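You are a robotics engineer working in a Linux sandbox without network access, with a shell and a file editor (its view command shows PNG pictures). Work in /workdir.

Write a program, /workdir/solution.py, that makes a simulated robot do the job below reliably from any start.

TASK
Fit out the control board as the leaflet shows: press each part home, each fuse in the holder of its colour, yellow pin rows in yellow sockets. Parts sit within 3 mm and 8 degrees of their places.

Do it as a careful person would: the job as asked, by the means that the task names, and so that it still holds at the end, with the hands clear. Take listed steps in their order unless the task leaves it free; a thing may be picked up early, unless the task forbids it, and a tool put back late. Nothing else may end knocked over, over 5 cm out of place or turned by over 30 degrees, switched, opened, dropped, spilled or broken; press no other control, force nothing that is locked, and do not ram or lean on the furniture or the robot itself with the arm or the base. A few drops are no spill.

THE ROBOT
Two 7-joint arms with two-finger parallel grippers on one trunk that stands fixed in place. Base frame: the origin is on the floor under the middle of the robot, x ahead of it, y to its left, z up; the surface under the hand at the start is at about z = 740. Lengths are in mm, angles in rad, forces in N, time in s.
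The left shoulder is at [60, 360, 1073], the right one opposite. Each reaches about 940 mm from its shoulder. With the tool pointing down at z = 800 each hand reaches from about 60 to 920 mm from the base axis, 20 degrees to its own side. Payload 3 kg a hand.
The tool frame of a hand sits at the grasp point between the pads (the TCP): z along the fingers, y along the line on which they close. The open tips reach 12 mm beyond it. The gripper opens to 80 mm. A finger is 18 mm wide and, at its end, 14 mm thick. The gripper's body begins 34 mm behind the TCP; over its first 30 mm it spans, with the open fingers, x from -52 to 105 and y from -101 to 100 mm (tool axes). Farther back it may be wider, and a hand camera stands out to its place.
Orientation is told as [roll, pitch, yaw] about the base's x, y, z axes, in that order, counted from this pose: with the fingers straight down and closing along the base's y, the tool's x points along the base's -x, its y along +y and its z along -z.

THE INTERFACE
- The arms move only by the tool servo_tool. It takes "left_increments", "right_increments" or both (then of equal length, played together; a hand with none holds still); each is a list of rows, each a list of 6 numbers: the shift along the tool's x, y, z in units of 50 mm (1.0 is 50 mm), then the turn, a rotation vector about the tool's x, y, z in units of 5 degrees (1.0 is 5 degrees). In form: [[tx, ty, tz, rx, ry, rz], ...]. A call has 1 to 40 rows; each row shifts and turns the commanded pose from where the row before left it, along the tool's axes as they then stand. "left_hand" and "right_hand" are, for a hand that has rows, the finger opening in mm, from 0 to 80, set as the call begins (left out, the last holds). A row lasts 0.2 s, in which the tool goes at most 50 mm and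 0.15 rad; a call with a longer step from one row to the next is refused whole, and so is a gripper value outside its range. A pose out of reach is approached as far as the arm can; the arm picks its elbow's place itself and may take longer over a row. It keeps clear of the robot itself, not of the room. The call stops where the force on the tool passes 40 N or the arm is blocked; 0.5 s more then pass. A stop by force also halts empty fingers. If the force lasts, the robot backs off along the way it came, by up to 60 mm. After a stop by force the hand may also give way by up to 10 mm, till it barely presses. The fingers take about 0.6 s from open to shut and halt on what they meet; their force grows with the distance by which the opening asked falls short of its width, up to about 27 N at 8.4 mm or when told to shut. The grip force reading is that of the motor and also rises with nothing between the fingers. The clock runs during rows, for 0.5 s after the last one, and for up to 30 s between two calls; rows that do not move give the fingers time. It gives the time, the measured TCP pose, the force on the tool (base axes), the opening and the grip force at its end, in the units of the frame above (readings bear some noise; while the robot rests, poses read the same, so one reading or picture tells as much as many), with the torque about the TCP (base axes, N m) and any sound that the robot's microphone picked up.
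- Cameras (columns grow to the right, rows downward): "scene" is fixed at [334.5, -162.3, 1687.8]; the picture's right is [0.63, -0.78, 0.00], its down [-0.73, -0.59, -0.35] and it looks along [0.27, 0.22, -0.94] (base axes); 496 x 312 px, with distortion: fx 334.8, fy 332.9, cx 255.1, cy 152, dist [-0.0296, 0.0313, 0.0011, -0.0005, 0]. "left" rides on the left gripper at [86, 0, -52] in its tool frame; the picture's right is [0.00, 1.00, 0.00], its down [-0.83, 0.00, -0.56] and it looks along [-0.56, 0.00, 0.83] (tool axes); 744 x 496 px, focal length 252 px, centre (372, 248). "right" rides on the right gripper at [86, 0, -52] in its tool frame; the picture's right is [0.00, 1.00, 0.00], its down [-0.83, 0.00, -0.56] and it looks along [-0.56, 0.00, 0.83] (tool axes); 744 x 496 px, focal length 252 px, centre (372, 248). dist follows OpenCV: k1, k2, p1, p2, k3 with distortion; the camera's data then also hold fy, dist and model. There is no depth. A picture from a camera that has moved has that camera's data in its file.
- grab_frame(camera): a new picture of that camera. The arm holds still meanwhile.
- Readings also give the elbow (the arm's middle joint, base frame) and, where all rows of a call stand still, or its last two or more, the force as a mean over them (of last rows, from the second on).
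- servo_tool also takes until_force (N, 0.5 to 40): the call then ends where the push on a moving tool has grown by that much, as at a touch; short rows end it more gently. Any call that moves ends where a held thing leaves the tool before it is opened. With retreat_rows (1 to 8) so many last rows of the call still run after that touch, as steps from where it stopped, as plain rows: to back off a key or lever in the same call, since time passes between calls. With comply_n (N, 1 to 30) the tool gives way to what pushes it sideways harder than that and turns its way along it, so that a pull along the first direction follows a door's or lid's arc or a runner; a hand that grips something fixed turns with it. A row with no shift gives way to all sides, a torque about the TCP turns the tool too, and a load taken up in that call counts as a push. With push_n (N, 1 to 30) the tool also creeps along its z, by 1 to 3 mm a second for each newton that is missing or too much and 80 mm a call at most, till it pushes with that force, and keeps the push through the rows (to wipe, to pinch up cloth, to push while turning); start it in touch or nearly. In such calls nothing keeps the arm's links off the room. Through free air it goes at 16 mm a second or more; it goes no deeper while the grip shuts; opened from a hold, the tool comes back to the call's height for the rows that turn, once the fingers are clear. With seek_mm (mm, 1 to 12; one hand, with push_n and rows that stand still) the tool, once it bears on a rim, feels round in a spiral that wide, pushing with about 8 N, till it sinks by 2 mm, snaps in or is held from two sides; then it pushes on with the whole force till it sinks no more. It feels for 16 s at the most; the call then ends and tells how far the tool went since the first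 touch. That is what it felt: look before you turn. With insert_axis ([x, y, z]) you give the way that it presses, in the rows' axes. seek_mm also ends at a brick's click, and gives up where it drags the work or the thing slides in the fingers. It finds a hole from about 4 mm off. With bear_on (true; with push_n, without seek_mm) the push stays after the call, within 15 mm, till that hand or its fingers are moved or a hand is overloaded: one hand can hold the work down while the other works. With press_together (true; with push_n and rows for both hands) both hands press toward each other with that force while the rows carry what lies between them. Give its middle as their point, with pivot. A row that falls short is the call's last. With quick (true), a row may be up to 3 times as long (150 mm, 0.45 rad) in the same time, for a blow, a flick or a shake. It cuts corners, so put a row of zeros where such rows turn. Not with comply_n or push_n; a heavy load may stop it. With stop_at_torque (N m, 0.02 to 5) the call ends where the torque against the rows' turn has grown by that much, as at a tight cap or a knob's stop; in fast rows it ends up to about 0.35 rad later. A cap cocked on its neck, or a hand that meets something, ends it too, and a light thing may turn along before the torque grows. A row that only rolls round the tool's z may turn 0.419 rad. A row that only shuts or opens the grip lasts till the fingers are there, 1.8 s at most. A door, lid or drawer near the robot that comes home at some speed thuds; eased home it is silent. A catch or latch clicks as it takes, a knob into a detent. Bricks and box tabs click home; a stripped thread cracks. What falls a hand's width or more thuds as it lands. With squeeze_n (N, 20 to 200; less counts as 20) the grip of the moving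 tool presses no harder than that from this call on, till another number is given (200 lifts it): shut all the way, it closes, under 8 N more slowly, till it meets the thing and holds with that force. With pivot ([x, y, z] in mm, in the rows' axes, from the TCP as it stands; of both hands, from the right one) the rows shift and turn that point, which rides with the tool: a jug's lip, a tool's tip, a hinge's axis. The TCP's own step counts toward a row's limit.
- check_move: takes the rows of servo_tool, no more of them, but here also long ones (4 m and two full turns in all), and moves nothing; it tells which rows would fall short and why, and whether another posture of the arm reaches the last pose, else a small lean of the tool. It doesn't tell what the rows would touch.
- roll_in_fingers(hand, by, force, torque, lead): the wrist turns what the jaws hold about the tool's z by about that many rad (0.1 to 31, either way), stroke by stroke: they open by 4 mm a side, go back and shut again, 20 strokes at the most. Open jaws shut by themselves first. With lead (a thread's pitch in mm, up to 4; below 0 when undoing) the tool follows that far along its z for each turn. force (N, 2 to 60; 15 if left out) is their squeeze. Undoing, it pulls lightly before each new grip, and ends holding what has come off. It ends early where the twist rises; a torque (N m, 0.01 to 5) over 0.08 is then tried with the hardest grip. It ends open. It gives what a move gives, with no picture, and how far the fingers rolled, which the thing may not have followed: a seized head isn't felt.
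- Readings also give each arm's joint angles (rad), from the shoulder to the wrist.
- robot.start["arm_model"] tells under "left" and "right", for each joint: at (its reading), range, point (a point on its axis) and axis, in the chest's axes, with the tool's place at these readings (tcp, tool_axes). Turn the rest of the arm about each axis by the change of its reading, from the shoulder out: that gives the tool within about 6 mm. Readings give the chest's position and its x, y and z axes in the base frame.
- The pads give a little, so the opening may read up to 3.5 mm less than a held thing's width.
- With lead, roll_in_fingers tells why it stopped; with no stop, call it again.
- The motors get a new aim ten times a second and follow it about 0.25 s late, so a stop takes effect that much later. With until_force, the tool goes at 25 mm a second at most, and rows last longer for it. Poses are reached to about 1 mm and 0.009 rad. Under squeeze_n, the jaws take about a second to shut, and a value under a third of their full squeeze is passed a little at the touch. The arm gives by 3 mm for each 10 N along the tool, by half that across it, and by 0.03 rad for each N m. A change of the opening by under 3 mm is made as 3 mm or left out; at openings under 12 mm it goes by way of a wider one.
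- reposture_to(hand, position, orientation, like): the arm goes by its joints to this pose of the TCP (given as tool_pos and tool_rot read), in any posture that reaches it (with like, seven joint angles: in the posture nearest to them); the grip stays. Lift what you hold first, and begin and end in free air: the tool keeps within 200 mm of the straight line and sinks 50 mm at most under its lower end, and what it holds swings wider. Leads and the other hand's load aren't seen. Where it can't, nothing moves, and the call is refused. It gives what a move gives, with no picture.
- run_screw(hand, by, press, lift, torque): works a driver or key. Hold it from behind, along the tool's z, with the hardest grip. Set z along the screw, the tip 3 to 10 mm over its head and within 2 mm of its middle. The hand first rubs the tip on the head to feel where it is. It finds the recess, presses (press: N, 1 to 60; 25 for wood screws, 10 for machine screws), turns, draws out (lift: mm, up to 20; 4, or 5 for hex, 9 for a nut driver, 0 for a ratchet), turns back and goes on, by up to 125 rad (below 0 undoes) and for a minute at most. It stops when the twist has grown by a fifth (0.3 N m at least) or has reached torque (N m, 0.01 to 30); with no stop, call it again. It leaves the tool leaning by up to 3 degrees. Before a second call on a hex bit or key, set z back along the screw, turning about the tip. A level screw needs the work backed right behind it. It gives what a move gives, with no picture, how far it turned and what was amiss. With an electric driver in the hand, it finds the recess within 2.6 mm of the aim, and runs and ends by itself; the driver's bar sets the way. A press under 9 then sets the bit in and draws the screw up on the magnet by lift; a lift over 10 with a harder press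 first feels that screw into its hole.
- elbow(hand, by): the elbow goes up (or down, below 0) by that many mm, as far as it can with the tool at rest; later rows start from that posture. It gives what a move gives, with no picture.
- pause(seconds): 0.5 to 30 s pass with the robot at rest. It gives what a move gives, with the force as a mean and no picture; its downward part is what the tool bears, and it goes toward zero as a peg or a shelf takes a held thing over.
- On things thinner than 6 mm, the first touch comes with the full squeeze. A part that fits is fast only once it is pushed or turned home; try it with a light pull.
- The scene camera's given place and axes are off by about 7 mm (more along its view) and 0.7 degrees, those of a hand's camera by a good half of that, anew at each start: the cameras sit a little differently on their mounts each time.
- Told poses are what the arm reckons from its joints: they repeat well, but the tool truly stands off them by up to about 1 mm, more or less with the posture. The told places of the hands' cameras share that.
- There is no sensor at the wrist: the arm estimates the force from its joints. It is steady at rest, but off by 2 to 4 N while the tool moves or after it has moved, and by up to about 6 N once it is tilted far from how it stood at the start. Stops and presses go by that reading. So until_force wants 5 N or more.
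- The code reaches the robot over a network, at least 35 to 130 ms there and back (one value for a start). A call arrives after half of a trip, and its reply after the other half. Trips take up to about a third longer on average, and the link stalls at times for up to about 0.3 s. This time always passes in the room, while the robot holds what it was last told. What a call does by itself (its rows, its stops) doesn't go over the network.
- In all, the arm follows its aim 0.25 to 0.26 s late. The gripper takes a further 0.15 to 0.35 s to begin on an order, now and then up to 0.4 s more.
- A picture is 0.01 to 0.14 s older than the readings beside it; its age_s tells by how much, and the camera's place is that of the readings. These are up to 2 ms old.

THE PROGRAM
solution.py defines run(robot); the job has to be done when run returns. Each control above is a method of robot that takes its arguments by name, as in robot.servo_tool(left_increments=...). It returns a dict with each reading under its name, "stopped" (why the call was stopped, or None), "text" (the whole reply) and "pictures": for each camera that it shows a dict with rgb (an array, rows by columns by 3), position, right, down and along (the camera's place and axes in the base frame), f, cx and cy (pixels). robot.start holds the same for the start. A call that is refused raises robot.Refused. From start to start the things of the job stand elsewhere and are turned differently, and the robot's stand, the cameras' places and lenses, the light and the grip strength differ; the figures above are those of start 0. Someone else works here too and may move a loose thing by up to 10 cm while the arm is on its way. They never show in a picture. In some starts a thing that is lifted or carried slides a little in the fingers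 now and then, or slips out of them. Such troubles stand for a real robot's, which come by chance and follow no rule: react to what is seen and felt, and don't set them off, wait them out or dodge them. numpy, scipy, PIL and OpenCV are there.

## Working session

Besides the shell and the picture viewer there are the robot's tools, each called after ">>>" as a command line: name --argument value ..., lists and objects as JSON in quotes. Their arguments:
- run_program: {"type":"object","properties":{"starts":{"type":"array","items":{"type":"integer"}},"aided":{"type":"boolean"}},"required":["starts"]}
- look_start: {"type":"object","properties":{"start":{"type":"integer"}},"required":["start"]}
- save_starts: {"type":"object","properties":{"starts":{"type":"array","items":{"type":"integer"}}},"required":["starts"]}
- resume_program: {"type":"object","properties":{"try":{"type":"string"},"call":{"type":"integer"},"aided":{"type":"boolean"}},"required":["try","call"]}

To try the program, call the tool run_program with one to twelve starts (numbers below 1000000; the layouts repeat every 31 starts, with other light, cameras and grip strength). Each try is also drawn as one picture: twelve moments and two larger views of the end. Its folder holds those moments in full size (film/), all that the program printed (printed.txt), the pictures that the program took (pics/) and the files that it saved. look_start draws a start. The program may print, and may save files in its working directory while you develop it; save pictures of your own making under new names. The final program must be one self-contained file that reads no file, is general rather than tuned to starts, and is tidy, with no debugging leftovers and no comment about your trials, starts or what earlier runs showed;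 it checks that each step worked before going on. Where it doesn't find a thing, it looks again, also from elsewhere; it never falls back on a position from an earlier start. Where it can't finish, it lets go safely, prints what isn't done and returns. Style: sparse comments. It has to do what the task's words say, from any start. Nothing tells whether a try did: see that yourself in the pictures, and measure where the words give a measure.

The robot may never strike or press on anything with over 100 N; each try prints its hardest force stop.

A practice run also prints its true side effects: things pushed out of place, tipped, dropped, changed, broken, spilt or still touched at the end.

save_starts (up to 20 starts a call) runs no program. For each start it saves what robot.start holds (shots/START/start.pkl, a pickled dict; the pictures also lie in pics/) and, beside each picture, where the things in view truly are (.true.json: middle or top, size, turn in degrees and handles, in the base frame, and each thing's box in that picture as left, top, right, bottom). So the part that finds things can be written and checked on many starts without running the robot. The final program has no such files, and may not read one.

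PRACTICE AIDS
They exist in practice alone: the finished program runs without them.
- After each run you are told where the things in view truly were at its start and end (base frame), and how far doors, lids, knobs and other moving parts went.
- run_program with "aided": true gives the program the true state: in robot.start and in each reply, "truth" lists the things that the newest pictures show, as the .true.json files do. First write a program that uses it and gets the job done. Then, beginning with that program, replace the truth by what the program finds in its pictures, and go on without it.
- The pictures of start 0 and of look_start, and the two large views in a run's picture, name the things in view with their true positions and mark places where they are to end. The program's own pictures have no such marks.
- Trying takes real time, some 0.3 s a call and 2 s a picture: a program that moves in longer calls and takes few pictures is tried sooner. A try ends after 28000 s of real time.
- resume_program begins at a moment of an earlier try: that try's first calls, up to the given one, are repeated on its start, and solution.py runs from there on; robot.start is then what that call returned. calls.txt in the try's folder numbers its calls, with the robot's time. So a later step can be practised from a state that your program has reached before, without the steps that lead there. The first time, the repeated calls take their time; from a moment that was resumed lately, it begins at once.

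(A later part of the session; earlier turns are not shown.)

```bash
cd /workdir; ls; wc -l src/*.py; cat src/85_seating.py src/90_job.py
```

```text
__pycache__
build.sh
crop.py
dev
drops.py
lst.py
mk.sh
mont.py
ortho.py
paths.py
pics
pics.py
pushes.py
runs
shots
solution.py
src
src_030
src_032
src_033pre
src_035
start0
strip.py
tilts.py
tr.py
v
   107 src/00_geometry.py
    93 src/10_shapes.py
   107 src/15_models.py
   300 src/20_vision.py
    93 src/30_boxes.py
    65 src/40_arms.py
   133 src/45_hands.py
   163 src/50_cell.py
    93 src/55_calibrate.py
   116 src/60_bench.py
   135 src/62_grasps.py
   383 src/65_parts.py
   117 src/70_finder.py
   122 src/75_routes.py
   187 src/80_handling.py
   165 src/85_seating.py
   129 src/90_job.py
  2508 total


# ---------------------------------------------------------------- seating a part

FILLED = [Shape(prisms + PARTS[name]) for name, prisms, _ in SEATS]
PUSH = 30.0
AIMS = (0, 0), (0.7, 0.5), (-0.7, -0.5), (-0.5, 0.7), (0.5, -0.7)


class Fitter(Handler):
    """Presses parts home and checks them."""

    def marks(self):
        return [(FILLED[k] if k in self.seated else shape, lead) for k, (shape, lead) in enumerate(MARKS)]

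    def sight_board(self, view):
        """The board as this view has it; if it has been pushed, the parts that lie on the kit have gone along."""
        marks, found = self.marks(), []
        for stage, rise in enumerate((0, 0, 5, 0, 5)):
            start = self.board if stage < 3 else find_board([view], self.board[:3, 3], 130, 2)[0]
            board = fit_board(view, start @ shift(z=rise), marks, doubt=(3, 6) if stage else ((0.1, 0.1, 1), (3, 3, 0.5)))[0]
            found.append((sharpness(board_patches(view, board, marks), board) - 0.03 * bool(stage), board))
            if found[-1][0] > 0.12:
                break
        sharp, board = max(found, key=lambda fit: fit[0])
        trace("board", dg(log(inv(self.board) @ board)), [round(f[0], 2) for f in found])
        if sharp < 0.04:
            raise NoWay("the board does not show plainly")
        step = log(inv(self.board) @ board)
        moved = self.board @ exp(step * (0, 0, 1, 1, 1, 0) * np.interp(norm(step[3:5]), (0.7, 1.3, 6), (0.3, 0.7, 1)))
        for part in self.loose:
            if floor_under(apply(inv(self.board), part.middle)) > TABLE_TOP and abs(step[5]) < 2:
                part.pose = moved @ inv(self.board) @ part.pose
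        self.set_board(moved)
        return board

    def hover(self, hand, k):
        """Holds the part over its seat; gives the seat's pose, or None if the part has slid or the board has moved."""
        part, twins, before = hand.held, hand.held.kind.twins, self.seat(k)
        self.park(hand.other)
        tools = np.array([before @ twin @ inv(part.pose) for twin in twins])
        n = self.above(hand, tools, np.where(PALM.at(tools).gap(self.scenery()) > 4, 0, np.inf))
        if n is None:
            raise NoWay("the part cannot be brought to its seat")
        view = hand.look()
        seen = refit_held(part, [view], 0.7, (2, 0.3, 2))
        trace("check", seen.middle - part.middle, dg(log(seen.pose @ inv(part.pose)))[:3], tools[n][2, 2], inv(part.pose)[:3, 3],
              views=[view], things=[(part.kind.shape, view.tool @ seen.pose)])
        view.things.append((part.kind.shape, view.tool @ seen.pose))
        seat = self.sight_board(view) @ MARKS[k][1]
        trace("seat", views=[view], things=[(MARKS[k][0], seat)], at=seat[:3, 3])
        if norm(seen.middle - part.middle) < 1 and apart(seat, before)[0] < 10:
            return seat @ twins[n]

    @staticmethod
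    def feel_in(hand, seat):
        """Presses the part into its socket; while it only bears on the rim, other aims are tried."""
        part, rim, hand.snapped = hand.held, hand.held.kind.pins, False

        def where():
            return (inv(seat) @ hand.pose @ part.pose)[:3, 3]

        for aim in AIMS:
            for height in (7, 3, 5, 3, 5, 3):
                if hand.slide(seat @ shift(*aim, rim + height) @ inv(part.pose), until_force=12):
                    trace("blocked", where(), hand.force)
                    return
                if height == 3 and norm(where()[:2] - aim) < 0.35:
                    break
            above = where()
            hand.touch(seat @ shift(*aim, -1) @ inv(part.pose), rim + 3.5)
            touched = where()
            for _ in range(3):
                height = where()[2]
                hand.push(PUSH)
                if hand.snapped or where()[2] > height - 0.6:
                    break
            trace("push", aim, above, touched, where(), hand.force, hand.snapped, hand.width)
            if hand.snapped:
                return
            hand.push(1)
            trace("eased", where(), hand.force)
            if where()[2] < rim - 2:
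                return
            hand.move(seat @ shift(*where()[:2], rim + 6) @ inv(part.pose))

    def comes_free(self, hand):
        """Lifts the part off bit by bit, unless the board comes along: then it is in a socket, and is set back."""
        low, board, part, heights = hand.pose, self.board, hand.held, []
        spot = apply(inv(board) @ low, part.middle)
        for rise in np.arange(0, part.kind.pins + 5, 2.5):
            hand.move(shift(z=rise) @ low)
            view = hand.look()
            view.things.append((part.kind.shape, view.tool @ part.pose))
            board = fit_board(view, board, self.marks(), doubt=((2, 2, 1), (2, 2, 4)))[0]
            heights.append(apply(board, spot)[2])
            trace("risen", (hand.pose - low)[2, 3], heights[-1] - heights[0], dg(log(inv(self.board) @ board)),
                  views=[view], things=[(part.kind.shape, view.tool @ part.pose)])
            if heights[-1] > heights[0] + 1.2:
                hand.move(low)
                return False
        hand.move(shift(z=35) @ low)
        return True

    def let_go(self, hand):
        grasp, plays = Grasps.of(hand).moved(hand.pose @ hand.held.pose), np.array([2, 3, 4])
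        hand.release(plays[np.argmax([min(grasp.fingers(play).gap(self.scenery())[0] + 1, play) for play in plays])])
        hand.move(hand.pose @ shift(z=-STANDOFF))

    def press(self, hand, k, spot):
        """Presses with the shut fingers on a spot of a part in its socket; tells how high the part then stands."""
        part = self.seated.pop(k)
        self.set_board(self.board)
        top = self.seat(k) @ shift(*spot, part.kind.top + PAD_TIP)
        tools = np.array([top @ turn(z=yaw) @ DOWN @ shift(x, y) for yaw in range(0, 360, 45) for x in (0, -3, 3) for y in (0, -4, 4)])
        room = hand.body(tools, 0).gap(self.scenery(), 4)
        self.seated[k] = part
        self.set_board(self.board)
        costs = np.where(room > 0.5, 4 - room + norm(tools[:, :3, 3] - top[:3, 3], axis=1) / 2, np.inf)
        n = self.above(hand, tools, costs)
        if n is None:
            raise NoWay("the part cannot be pressed")
        hand.grip(0)
        tool = self.sight_board(hand.look()) @ MARKS[k][1] @ shift(*spot, part.kind.top + PAD_TIP) @ inv(top) @ tools[n]
        if hand.touch(shift(z=-4) @ tool, part.kind.pins + 6) > 1.5:
            for force in (PUSH, PUSH + 4, 1):
                hand.push(force)
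                trace("pressed", (hand.pose - tool)[:3, 3], hand.force, hand.snapped)
        height = (hand.pose - tool)[2, 3]
        hand.move(shift(z=35) @ tool)
        return height

    def drive_home(self, hand, k):
        """Presses on a part that has entered its socket, in the middle and at its ends, till it is home."""
        kind, hand.snapped = self.seated[k].kind, False
        self.unsure.add(k)
        for spot in ((0, 0), (0, 7), (0, -7), (7, 0), (-7, 0)):
            height = self.press(hand, k, spot)
            if hand.snapped or height < 1.2:
                self.unsure.remove(k)
                break
        if height < -2 and not hand.snapped:
            del self.seated[k]
            self.set_board(self.board)
            raise Lost(kind, self.seat(k)[:3, 3], fell=True)

    def leave_in(self, hand, k):
        """Lets go of a part that is in its socket, and sees it home if it has not snapped in yet."""
        part = hand.held
        self.let_go(hand)
        self.seated[k] = part
        self.set_board(self.board)
        if not hand.snapped:
            self.drive_home(hand, k)

    def insert(self, hand, k):
        """Tells whether the part has gone into its seat; if not, it is still held."""
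        seat = self.hover(hand, k)
        if seat is None:
            return False
        self.feel_in(hand, seat)
        if not hand.snapped and self.comes_free(hand):
            return False
        self.leave_in(hand, k)
        return True


# ---------------------------------------------------------------- the job

ATTEMPTS = 12
MISHAPS = Trouble, ValueError, IndexError, cv2.error


class Job(Fitter):
    def choices(self, wanted, k, ends):
        """Ways to pick up what has fallen on the board, else one of the parts wanted, else what lies in their way."""
        def distance(part):
            return min(norm(part.middle - other.middle) for other in wanted)

        strays = [part for part in self.loose if self.on_board(part.middle)]
        near = [[part] for part in sorted(self.loose, key=distance) if 0 < distance(part) < 50]
        for group in [strays, wanted] + near:
            yield from sorted(((part, *way) for part in group for way in self.routes(part, k, ends)), key=lambda way: way[1])[:5]

    def fetch(self, k, ends):
        """Grips a part; gives the hand and whether it is to go on to the seat."""
        kind = KINDS[SEATS[k][0]]
        wanted = [part for part in self.loose if part.kind is kind]
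        for part, cost, hand, grasp, sound in self.choices(wanted, k, ends):
            trace("route", k, part.kind.name, cost, hand.name, part.middle.round(), np.degrees(np.arccos(part.pose[2, 2].clip(-1, 1))), sound)
            try:
                self.pick(hand, part, grasp)
                return hand, sound
            except NoWay as why:
                trace("no pick", why)
                if part not in self.loose:
                    raise
        self.loose.remove(wanted[0])
        raise Lost(kind, wanted[0].middle)

    def deliver(self, hand, k, ends):
        passes = misses = 0
        while passes < 4 and misses < 3:
            self.gauge(hand)
            if not len(self.at_seat(hand, Grasps.of(hand), k)):
                hand, passes = self.pass_over(hand, ends[hand.other]), passes + 1
            elif self.insert(hand, k):
                return
            else:
                misses += 1
        raise Trouble("the part does not go in")

    def attempt(self, k):
        """Picks up a part and seats it, or at least brings it out to where it can be gripped better."""
        ends = {hand: self.at_seat(hand, KINDS[SEATS[k][0]].grasps, k, True) for hand in self.hands}
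        hand, sound = self.fetch(k, ends)
        hand.snapped = False
        if hand.held.kind.name != SEATS[k][0] or not hand.held.kind.alike(hand.pose @ hand.held.pose, self.seat(k), 30):
            hand.move(shift(z=45) @ hand.pose)
        elif not self.comes_free(hand):
            return self.leave_in(hand, k)
        if sound:
            self.deliver(hand, k, ends)

    def back_off(self):
        for hand in self.hands:
            if hand.body(hand.pose).gap(self.surroundings(hand)) < SWING_ROOM:
                hand.slide(shift(z=15) @ hand.pose @ shift(z=-25), until_force=15)

    def fit_out(self, k):
        kind, lost, vain, self.tried = KINDS[SEATS[k][0]], None, 0, []
        for _ in range(ATTEMPTS):
            try:
                self.back_off()
                for hand in self.hands:
                    if hand.held:
                        lost = Lost(hand.held.kind, self.put_down(hand))
                if lost:
                    self.look_for(lost.kind, lost.at, lost.fell)
                    lost = None
                if k in self.unsure:
                    self.drive_home(self.hands[int(self.seat(k)[1, 3] < 0)], k)
                elif any(part.kind is kind for part in self.loose):
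                    self.attempt(k)
                elif vain < 2:
                    vain += 1
                    self.survey()
                else:
                    return
                if k in self.seated:
                    return
            except MISHAPS as why:
                trace("TROUBLE", why)
                print(f"{kind.name}: {why}")
                lost = why if isinstance(why, Lost) else lost

    def get_ready(self):
        for tries_left in (2, 1, 0):
            try:
                self.prepare()
                return self.survey()
            except MISHAPS as why:
                if not tries_left:
                    raise
                print(why)
                self.back_off()

    def undone(self):
        return [k for k in range(len(SEATS)) if k not in self.seated or k in self.unsure]

    def withdraw(self):
        """Leaves both hands empty and clear of the work."""
        for hand in sorted(self.hands, key=lambda hand: not hand.held) * 2:
            try:
                self.back_off()
                if hand.held:
                    self.put_down(hand)
                self.park(hand)
            except MISHAPS as why:
                print(why)


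def run(robot):
    job = Job(robot)
    try:
        job.get_ready()
        for _ in range(2):
            for k in job.undone():
                job.fit_out(k)
    except MISHAPS as why:
        print(why)
    job.withdraw()
    left = [f"{SEATS[k][0]} (seat {k + 1})" for k in job.undone()]
    print("Not done: " + ", ".join(left) if left else "All parts are pressed home.")
```

```bash
cd /workdir; cat src/45_hands.py src/50_cell.py; cat dev/main.py dev/rec.py mk.sh
```

```text
TOUCH = 6.0


def camera_pose(picture):
    axes = np.transpose([picture["right"], picture["down"], picture["along"]])
    return frame(Rotation.from_matrix(axes).as_matrix(), picture["position"])


class Hand:
    """One arm with its gripper and its camera."""

    def __init__(self, robot, name, readings):
        self.robot, self.name, self.readings = robot, name, readings
        chest = frame(np.transpose(readings["chest axes"]), readings["chest position"])
        self.chain = Chain(readings["arm_model"][name], chest)
        self.side = side = 1 if name == "left" else -1
        arms = (-0.4, 0.8, 1, 1.8, 0, 1), (-0.4, 0.8, 1, 1.8, -1.5, 1.4), (0.3, 0.3, 0, 2.1, 0, 1), (
            0.6, 0.8, -1, 1.8, -1.5, 1.4)
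        self.seeds = np.array([(*np.multiply(arm, (side, 1) * 3), roll) for arm in arms for roll in (-2.7, -0.8, 1.1)])
        self.aim, self.held, self.span, self.snapped = self.pose, None, 0, False
        self.mount = inv(self.pose) @ camera_pose(robot.start["pictures"][name])
        self.blur, self.gain, self.showings = 0.8, np.ones(3), []

    @property
    def pose(self):
        turned = Rotation.from_euler("xyz", self.readings[self.name + "_tool_rot"]).as_matrix()
        return frame(turned, self.readings[self.name + "_tool_pos"]) @ DOWN

    @property
    def joints(self):
        return np.array(self.readings[self.name + "_joint angles"])

    @property
    def width(self):
        return self.readings[self.name + "_gripper_width"]

    @property
    def force(self):
        return np.array(self.readings[self.name + "_contact_force"])

    @property
    def gripping(self):
        return self.width > 1.2 and self.readings[self.name + "_grasp_force"] > 1.5

    def call(self, control, **arguments):
        try:
            reply = getattr(self.robot, control)(**arguments)
        except self.robot.Refused as refusal:
            raise NoWay(f"the {self.name} arm refused: {refusal}")
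        self.readings.update(reply)
        self.snapped |= any("snap" in line for line in reply["text"].splitlines() if line.startswith("heard"))
        for hand in (self, self.other):
            if hand.held and not hand.gripping:
                part, hand.held, self.aim = hand.held, None, self.pose
                raise Lost(part.kind, apply(hand.pose, part.middle), fell=True)
        return reply["stopped"]

    def play(self, rows, opening=None, **options):
        if opening is not None:
            options[self.name + "_hand"] = float(opening)
        return self.call("servo_tool", **{self.name + "_increments": np.array(rows, float).tolist()}, **options)

    def slide(self, target, stride=35, **options):
        """Moves the tool straight to a pose; tells why it stopped short, if it did."""
        lag = log(inv(self.pose) @ self.aim) * 0.65
        start = self.pose @ exp(np.r_[np.clip(lag[:3], -0.008, 0.008), np.clip(lag[3:], -1, 1)])
        way = log(inv(start) @ target)
        n = int(min(max(norm(way[3:]) / stride, norm(way[:3]) / 0.12) + 1, 40))
        rows = [np.r_[way[3:] @ exp(way * k / n)[:3, :3] / 50, np.degrees(way[:3]) / 5] / n for k in range(n)]
        stopped = self.play(rows, **options)
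        done = (inv(start) @ self.pose)[:3, 3] @ way[3:] / max(way[3:] @ way[3:], 1e-6)
        self.aim = start @ exp(way * done) if stopped else target
        return stopped

    def touch(self, target, early):
        """Moves gently to a pose or a touch; tells by how many mm it fell short. A stop earlier than that is tried again."""
        way = unit((target - self.pose)[:3, 3])
        for force in (TOUCH, TOUCH + 3):
            self.slide(target, until_force=force)
            short = (target - self.pose)[:3, 3] @ way
            if short < early:
                break
        return short

    def push(self, force, wipe=(0, 0, 0)):
        """Presses down, leaning in so that the arm's give does not drag the work; may wipe sideways meanwhile."""
        inward = unit((self.chain.points[0] - self.pose[:3, 3]) * (1, 1, 0))
        way, step = np.array([unit(0.2 * inward - (0, 0, 1)), wipe]) @ self.pose[:3, :3]
        self.play([np.r_[step / 300, 0, 0, 0]] * 6, push_n=force, insert_axis=way.tolist(), comply_n=3 + norm(wipe))
        self.aim = self.pose

    def move(self, target, **options):
        stopped = self.slide(target, **options)
        if stopped:
            raise Trouble(f"the {self.name} hand was stopped: {stopped}")

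    def release(self, play):
        self.held = None
        self.grip(min(self.span + 2 * play, 80))

    def swing(self, target, posture):
        """Moves the tool to a pose by the joints."""
        roll, pitch, yaw = Rotation.from_matrix((target @ DOWN @ turn(y=1e-3))[:3, :3]).as_euler("xyz")
        stopped = self.call("reposture_to", hand=self.name, position=target[:3, 3].tolist(),
                            orientation=[roll, pitch, yaw], like=posture.tolist())
        self.aim = self.pose
        return stopped

    def grip(self, opening, gently=False):
        self.play([np.zeros(6)], opening, squeeze_n=20 if gently else 200)

    def body(self, tool, opening=None):
        boxes = PALM + finger_boxes(self.width if opening is None else opening)
        return (boxes + self.held.kind.boxes.at(self.held.pose) if self.held else boxes).at(tool)

    def look(self, picture=None, settled=False):
        if picture is None:
            if not settled:
                self.call("pause", seconds=0.5)
            picture = self.robot.grab_frame(camera=self.name)["pictures"][self.name]
        tool = self.pose
        image = (picture["rgb"] * self.gain).astype(np.float32)
        view = View(image, tool @ self.mount, picture["f"], (picture["cx"], picture["cy"]), self.blur)
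        view.tool, view.width = tool, self.width
        view.things = [(shape, tool @ lead) for shape, lead in fingers(self.width)]
        return view

    def facing(self, point, distance, yaw, lean):
        """The tool pose from which the camera looks at a point; lean 0 is straight down."""
        camera = turn(z=yaw) @ turn(y=-lean) @ frame(np.array([[0, 1, 0], [1, 0, 0], [0, 0, -1]]))
        return shift(*point) @ camera @ shift(z=-distance) @ inv(self.mount)


# ---------------------------------------------------------------- getting about

TABLE, TABLE_EDGE = 740.0, 280.0
SWING_ROOM = 14.0
LUMP = Boxes.spanning((-16, 16, -16, 16, -6, 20))


class Cell:
    """The two hands and all that they have to keep clear of."""

    def __init__(self, robot):
        readings = dict(robot.start)
        self.hands = left, right = [Hand(robot, name, readings) for name in HANDS]
        left.other, right.other = right, left
        self.fixed = Boxes.spanning((200, 1400, -900, 900, 600, TABLE + 170), (790, 1400, -900, 900, 600, TABLE + 290))
        self.board, self.loose, self.unknown = None, [], []

    def scenery(self, without=None):
        return Boxes.joined([self.fixed] + [part.kind.boxes.at(part.pose) for part in self.loose if part is not without]
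                            + [LUMP.at(shift(*at)) for at in self.unknown])

    def surroundings(self, hand, without=None):
        other = hand.other
        return self.scenery(without) + other.body(other.pose) + other.chain.links(other.joints)[0]

    @staticmethod
    def room(hand, q, obstacles):
        return (hand.body(hand.chain.forward(q)[0]) + hand.chain.links(q)).gap(obstacles)

    @staticmethod
    def postures(hand, targets, obstacles, near=None):
        """The best posture for each target, and its cost; that is infinite where there is none."""
        near = hand.joints if near is None else near
        seeds = np.r_[[near], hand.seeds]
        q, found = hand.chain.solve(np.repeat(targets, len(seeds), 0), np.tile(seeds, (len(targets), 1)))
        cost = np.where(found, hand.chain.strain(q) + 0.25 * abs(q - near).max(1) + 0.1 * norm(q - near, axis=1), np.inf)
        if found.any():
            room = hand.chain.links(q[found]).gap(obstacles)
            cost[found] += np.where(room > 8, (30 - room) / 10, np.inf)
        best = cost.reshape(len(targets), -1).argmin(1) + np.arange(len(targets)) * len(seeds)
        return q[best], cost[best]

    def passable(self, hand, a, b, obstacles):
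        share = np.linspace(0, 1, int(abs(b - a) @ (45, 45, 35, 35, 16, 16, 8)) + 3)[:, None]
        q = a + (b - a) * share
        path, room = hand.chain.forward(q)[0][:, :3, 3], self.room(hand, q, obstacles)
        stray = norm(path - path[0] - (path[-1] - path[0]) * share, axis=1).max()
        sag = min(path[0, 2], path[-1, 2]) - path[:, 2].min()
        tight = np.minimum(room[0] + 0.1 * norm(path - path[0], axis=1), room[-1] + 0.1 * norm(path - path[-1], axis=1))
        return stray < (90 if hand.held else 160) and sag < 40 and (room > np.minimum(tight - 1.5, SWING_ROOM)).all()

    def peril(self, at):
        """How bad it would be if a part slipped out at some points: it may bounce off the table or land on the board."""
        high = np.maximum(at[..., 2] - TABLE, 0)
        beside = (abs(apply(inv(self.board), at)[..., :2]) - (80, 55)).max(-1)
        return (120 * np.exp(np.minimum(TABLE_EDGE - at[..., 0], 0) / (15 + 0.4 * high)) + high / 60
                + 8 * np.exp(-np.maximum(beside, 0) / (10 + 0.2 * high)))

    def waypoints(self, hand, goal, obstacles):
        shares = np.linspace(0, 1, 5 if hand.held else 4)[:, None]
        line = hand.joints + (goal - hand.joints) * shares
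        tools = hand.chain.forward(line)[0]
        straight = tools[0, :3, 3] + (tools[-1, :3, 3] - tools[0, :3, 3]) * shares
        targets = [tools @ shift(z=-70)] + [shift(x, y * hand.side, z) @ tools for x, y, z in (
            (0, 0, 50), (-30, 0, 120), (-110, 0, 70), (0, 120, 40), (-100, 160, 140))]
        spots = [straight + (-20, 0, 60), (470, 230 * hand.side, TABLE + 240)]
        if hand.held:
            spots += [straight, straight + (0, 0, 30)]
            spots += [(self.board[0, 3] - 130, y * hand.side, TABLE + z) for y in (40, 170) for z in (90, 140)]
        targets += [[placed(tool, at) for tool, at in zip(tools, np.broadcast_to(spot, straight.shape))] for spot in spots]
        q, found = hand.chain.solve(np.concatenate(targets), np.tile(line, (len(targets), 1)))
        q = np.r_[q[found], line[1:-1]]
        return q[self.room(hand, q, obstacles) > SWING_ROOM]

    def leg_costs(self, hand, nodes):
        costs = 0.8 + 1.3 * abs(nodes[:, None] - nodes).max(2)
        if hand.held:
            share = np.linspace(0.1, 0.9, 4)[:, None]
            q = nodes[:, None, None] * (1 - share) + nodes[:, None] * share
            at = hand.chain.forward(q.reshape(-1, 7))[0][:, :3, 3].reshape(*q.shape[:3], 3)
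            costs = (costs + norm(np.diff(at, axis=2), axis=3).sum(2) / 100) * (1 + self.peril(at).mean(2))
        return costs

    @staticmethod
    def follow(hand, target, posture):
        """Goes along one leg, with a part in short and so gentle stages; tells whether the arm accepted it."""
        way = posture - hand.joints
        path = hand.chain.forward(posture - way * np.linspace(0, 1, 9)[:, None])[0][:, :3, 3]
        stages = int(norm(np.diff(path, axis=0), axis=1).sum() / 130) + 1 if hand.held else 1
        for left in range(stages)[::-1]:
            q = posture - way * left / stages
            try:
                stopped = hand.swing(hand.chain.forward(q)[0][0] if left else target, q)
            except NoWay:
                return False
            if stopped:
                raise Trouble(f"the {hand.name} hand was stopped: {stopped}")
        return True

    def travel(self, hand, target, posture=None):
        """Takes a hand through free air to a pose."""
        obstacles = self.surroundings(hand)
        if posture is None:
            (posture,), (cost,) = self.postures(hand, target[None], obstacles)
            if cost == np.inf:
                raise NoWay(f"the {hand.name} hand cannot reach {target[:3, 3].round()}")
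        if hand.body(target).gap(obstacles) < 1:
            raise NoWay(f"the {hand.name} hand has no room at {target[:3, 3].round()}")
        nodes = np.r_[[posture, hand.joints], self.waypoints(hand, posture, obstacles)]
        costs, sound, here = self.leg_costs(hand, nodes), set(), 1
        while here:
            before = shortest_path(costs, indices=0, return_predecessors=True)[1]
            if before[here] < 0:
                raise NoWay(f"the {hand.name} hand finds no way to {target[:3, 3].round()}")
            a, b = here, before[here]
            while a and ((a, b) in sound or self.passable(hand, nodes[a], nodes[b], obstacles)):
                sound.add((a, b))
                a, b = b, before[b]
            if not a:
                a, b = here, before[here]
                if self.follow(hand, hand.chain.forward(nodes[b])[0][0] if b else target, nodes[b]):
                    here = b
                else:
                    nodes[here], sound = hand.joints, set()
            costs[a, b] = costs[b, a] = 0

    def choose(self, hand, targets, costs=0.0, room=SWING_ROOM):
        """Goes to the best of some poses that is free; tells which, or None."""
        targets, obstacles = np.array(targets), self.surroundings(hand)
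        costs = np.where(hand.body(targets).gap(obstacles) > room, costs, np.inf)
        free = np.argsort(costs, kind="stable")[:min(np.isfinite(costs).sum(), 60)]
        if len(free):
            q, effort = self.postures(hand, targets[free], obstacles)
            total = effort + costs[free]
            for k in np.argsort(total)[:min(np.isfinite(total).sum(), 3)]:
                try:
                    self.travel(hand, targets[free[k]], q[k])
                    return free[k]
                except NoWay:
                    pass

    def above(self, hand, targets, costs):
        """The same, but stays as high above it as leaves the hand room."""
        for height in (35, 50, 70):
            n = self.choose(hand, shift(z=height) @ targets, costs)
            if n is not None:
                return n

    def park(self, hand):
        spots = np.array([(420, 340, 230), (380, 440, 260), (330, 300, 330)]) * (1, hand.side, 1) + (0, 0, TABLE)
        if norm(spots - hand.pose[:3, 3], axis=1).min() > 30:
            for spot in spots:
                poses = [shift(*spot) @ turn(z=yaw) @ DOWN for yaw in range(-120, 121, 30)]
                if self.choose(hand, poses, abs(np.arange(-4, 5)) * 0.1) is not None:
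                    return
            raise NoWay(f"the {hand.name} hand cannot get out of the way")

    def clear_away(self, hand, at):
        """Parks a hand if it might be in the way of work at a spot."""
        if (hand.pose[1, 3] - at[1]) * hand.side < 330 or hand.pose[2, 3] < TABLE + 100:
            self.park(hand)
def report(R,b,k):
    c=apply(b.seat(k),KINDS[SEATS[k][0]].shape.centre)
    note('==',k,SEATS[k][0],k in b.seated,k in b.unsure,[(np.round(t['centre']-c,1).tolist(),t['yaw'],t['tilt']) for t in R.truth or [] if t['name'] in NAME and norm(t['centre']-c)<12],'ck',R.n)
def go(R,b,stop=12):
    for k in list(range(stop))*2:
        if k not in b.undone():continue
        t0=time.time();b.fit_out(k);report(R,b,k);checkpoint(b,f'ck{R.n}');note('real',round(time.time()-t0))
def run(robot):
    if CK:
        R,b=resume(robot,CK,int(CK.split('ck')[-1][:-4]))
        if not b.loose and not b.seated:b.survey();checkpoint(b,f'ck{R.n}');note('surveyed',R.n,len(b.loose))
    else:
        R=TRACE['R']=Recorder(robot);b=Job(R);b.prepare();checkpoint(b,f'ck{R.n}');b.survey();checkpoint(b,f'ck{R.n}');note('surveyed',R.n,len(b.loose))
    try:go(R,b,STOP);b.withdraw()
    except Capped:print('capped')
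    print('undone',b.undone())


import pickle, time, os, sys
np.set_printoptions(precision=2, suppress=True, linewidth=170, legacy='1.25')
NAME={'stepper driver':'driver','radio module':'radio','display module':'display','red blade fuse':'red fuse','blue blade fuse':'blue fuse','heater relay':'relay','terminal plug':'plug'}
def dg(v):return np.r_[np.degrees(v[:3]),v[3:6]]


def note(*a):
    with open('trace.txt', 'a') as f: print(*a, file=f)


class Capped(BaseException): pass


CAP = 1900


class Recorder:
    def __init__(s, robot):
        s.r = robot; s.start = robot.start; s.Refused = robot.Refused; s.n = 0; s.truth = robot.start.get('truth'); s.last = robot.start

    def __getattr__(s, name):
        if name.startswith('__'): raise AttributeError(name)
        def f(**k):
            s.n += 1
            if s.n > CAP: raise Capped()
            try: r = getattr(s.r, name)(**k)
            except s.Refused as e:
                s.n -= 1
                with open('log.txt', 'a') as f: f.write(f'-- REFUSED {name} {e}\n')
                raise
            with open('log.txt', 'a') as f:
                short = {a: (np.round(np.sum(v, 0) * (50, 50, 50, 5, 5, 5), 2).tolist(), len(v)) if 'incr' in a else np.round(v, 2).tolist() if isinstance(v, list) else v for a, v in k.items()}
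                f.write(f'## {s.n} {name} {short}\n' + r['text'] + '\n')
            if r.get('stopped') and 'until_force' not in k or 'heard' in r['text'] and 'snap' not in r['text']: note(s.n, '!!', name, r.get('stopped'), [l for l in r['text'].splitlines() if 'heard' in l])
            s.truth = r.get('truth') or s.truth; s.last = r
            return r
        return f


def checkpoint(b, name):
    class P(pickle.Pickler):
        def persistent_id(s, o):
            if isinstance(o, Recorder): return 'R'
            if isinstance(o, Kind): return 'K' + o.name
            if isinstance(o, type) and globals().get(o.__name__) is o and o.__module__ == Kind.__module__: return 'G' + o.__name__
    with open(name + '.pkl', 'wb') as f: P(f, 2).dump([(type(o), o.__dict__) for o in [b]][0] if 0 else b)


def restore(R, path):
    class U(pickle.Unpickler):
        def persistent_load(s, i): return R if i == 'R' else KINDS[i[1:]] if i[0] == 'K' else globals()[i[1:]]
    b = U(open(path, 'rb')).load()
    b.hands[0].readings.update(R.start)
    for h in b.hands: h.showings = []
    for key, v in dict(inspected=[np.zeros(3)], empty=[], surveys=1, unsure=set()).items(): b.__dict__.setdefault(key, v)
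    for p in b.loose: p.__dict__.setdefault('lead', 0)
    return b


def picture(views, things, name, at, size=70, sc=4):
    out = []
    for v in views:
        u = v.project(at).astype(int); lo = u - size
        im = np.pad(v.image, ((300, 300), (300, 300), (0, 0)))[lo[1] + 300:lo[1] + 300 + 2 * size, lo[0] + 300:lo[0] + 300 + 2 * size]
        if im.shape[:2] != (2 * size,) * 2: continue
        im = cv2.resize(np.clip(255 * (np.maximum(im, 0) / 255) ** .8, 0, 255).astype('u1')[..., ::-1], None, fx=sc, fy=sc, interpolation=cv2.INTER_CUBIC)
        for shape, pose in things:
            uv = (v.project(apply(pose, shape.verts)) - lo) * sc - .5; eye = apply(inv(pose), v.pose[:3, 3])
            lab = np.zeros(im.shape[:2], np.uint16)
            for k in shape.order(eye): cv2.fillConvexPoly(lab, uv[shape.faces[k]].round().astype('i4'), int(k) + 1)
            e = np.zeros(lab.shape, bool); e[1:] |= lab[1:] != lab[:-1]; e[:, 1:] |= lab[:, 1:] != lab[:, :-1]
            im[e] = im[e] * .45 + np.array([140, 0, 140])
        out.append(im)
    if out: cv2.imwrite(name + '.png', np.hstack(out))


TRACE = {'n': 0, 'R': None, 'pics': True}


def trace(tag, *a, views=None, things=(), at=None):
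    R = TRACE['R']; n = R.n if R else 0; err = []; t = None
    if R and R.truth and views and tag not in ('seat', 'risen'):
        shape, pose = things[0]; c = apply(pose, shape.centre) - TRACE.get('off', 0)
        t = min((t for t in R.truth if t['name'] in NAME), key=lambda t: norm(t['centre'] - c), default=None)
        if t and norm(t['centre'] - c) < 15:
            d = t['centre'] - c; s = unit(c - views[0].pose[:3, 3]); y = views[0].pose[:3, 0]
            err = ['| true', np.round([d @ s, d @ y, d @ np.cross(s, y)], 1), round(t['tilt'] - np.degrees(np.arccos(pose[2, 2].clip(-1, 1))), 1)]
    if tag == 'TROUBLE' and not isinstance(a[0], Trouble): import traceback; note(traceback.format_exc())
    note(n, tag, *[round(float(x), 2) if isinstance(x, (float, np.floating)) else x for x in a], *err)
    if views and TRACE['pics']:
        at = apply(things[0][1], things[0][0].centre) if at is None else at
        if tag != 'prior': picture(views, things, f'p{n:04d}_{tag}', at, 60, 3)
        kind = [k for k, v in KINDS.items() if v.shape is things[0][0]]
        with open(f'v{n:04d}_{tag}.pkl', 'wb') as f:
            pickle.dump(dict(views=[dict(im=v.image.astype('f2') if tag not in ('prior', 'seat') else None, pose=v.pose, f=v.focal, blur=v.blur, tool=v.tool, width=v.width) for v in views],
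                             poses=[p for _, p in things], kind=kind, truth=t, off=TRACE.get('off'), args=[x for x in a if not isinstance(x, Exception)]), f)


def resume(robot, path, n):
    R = TRACE['R'] = Recorder(robot); R.n = n
    return R, restore(R, path)
#!/bin/sh
# mk.sh STOP [RUN CALL]: dev build that does the seats below STOP, perhaps from a checkpoint
./build.sh dev/rec.py dev/main.py
echo "STOP=$1" >> solution.py
if [ -n "$2" ]; then echo "CK='$(ls -d /workdir/runs/$2*)/ck$3.pkl'" >> solution.py; else echo "CK=None" >> solution.py; fi
python3 -m py_compile solution.py && tail -2 solution.py
```

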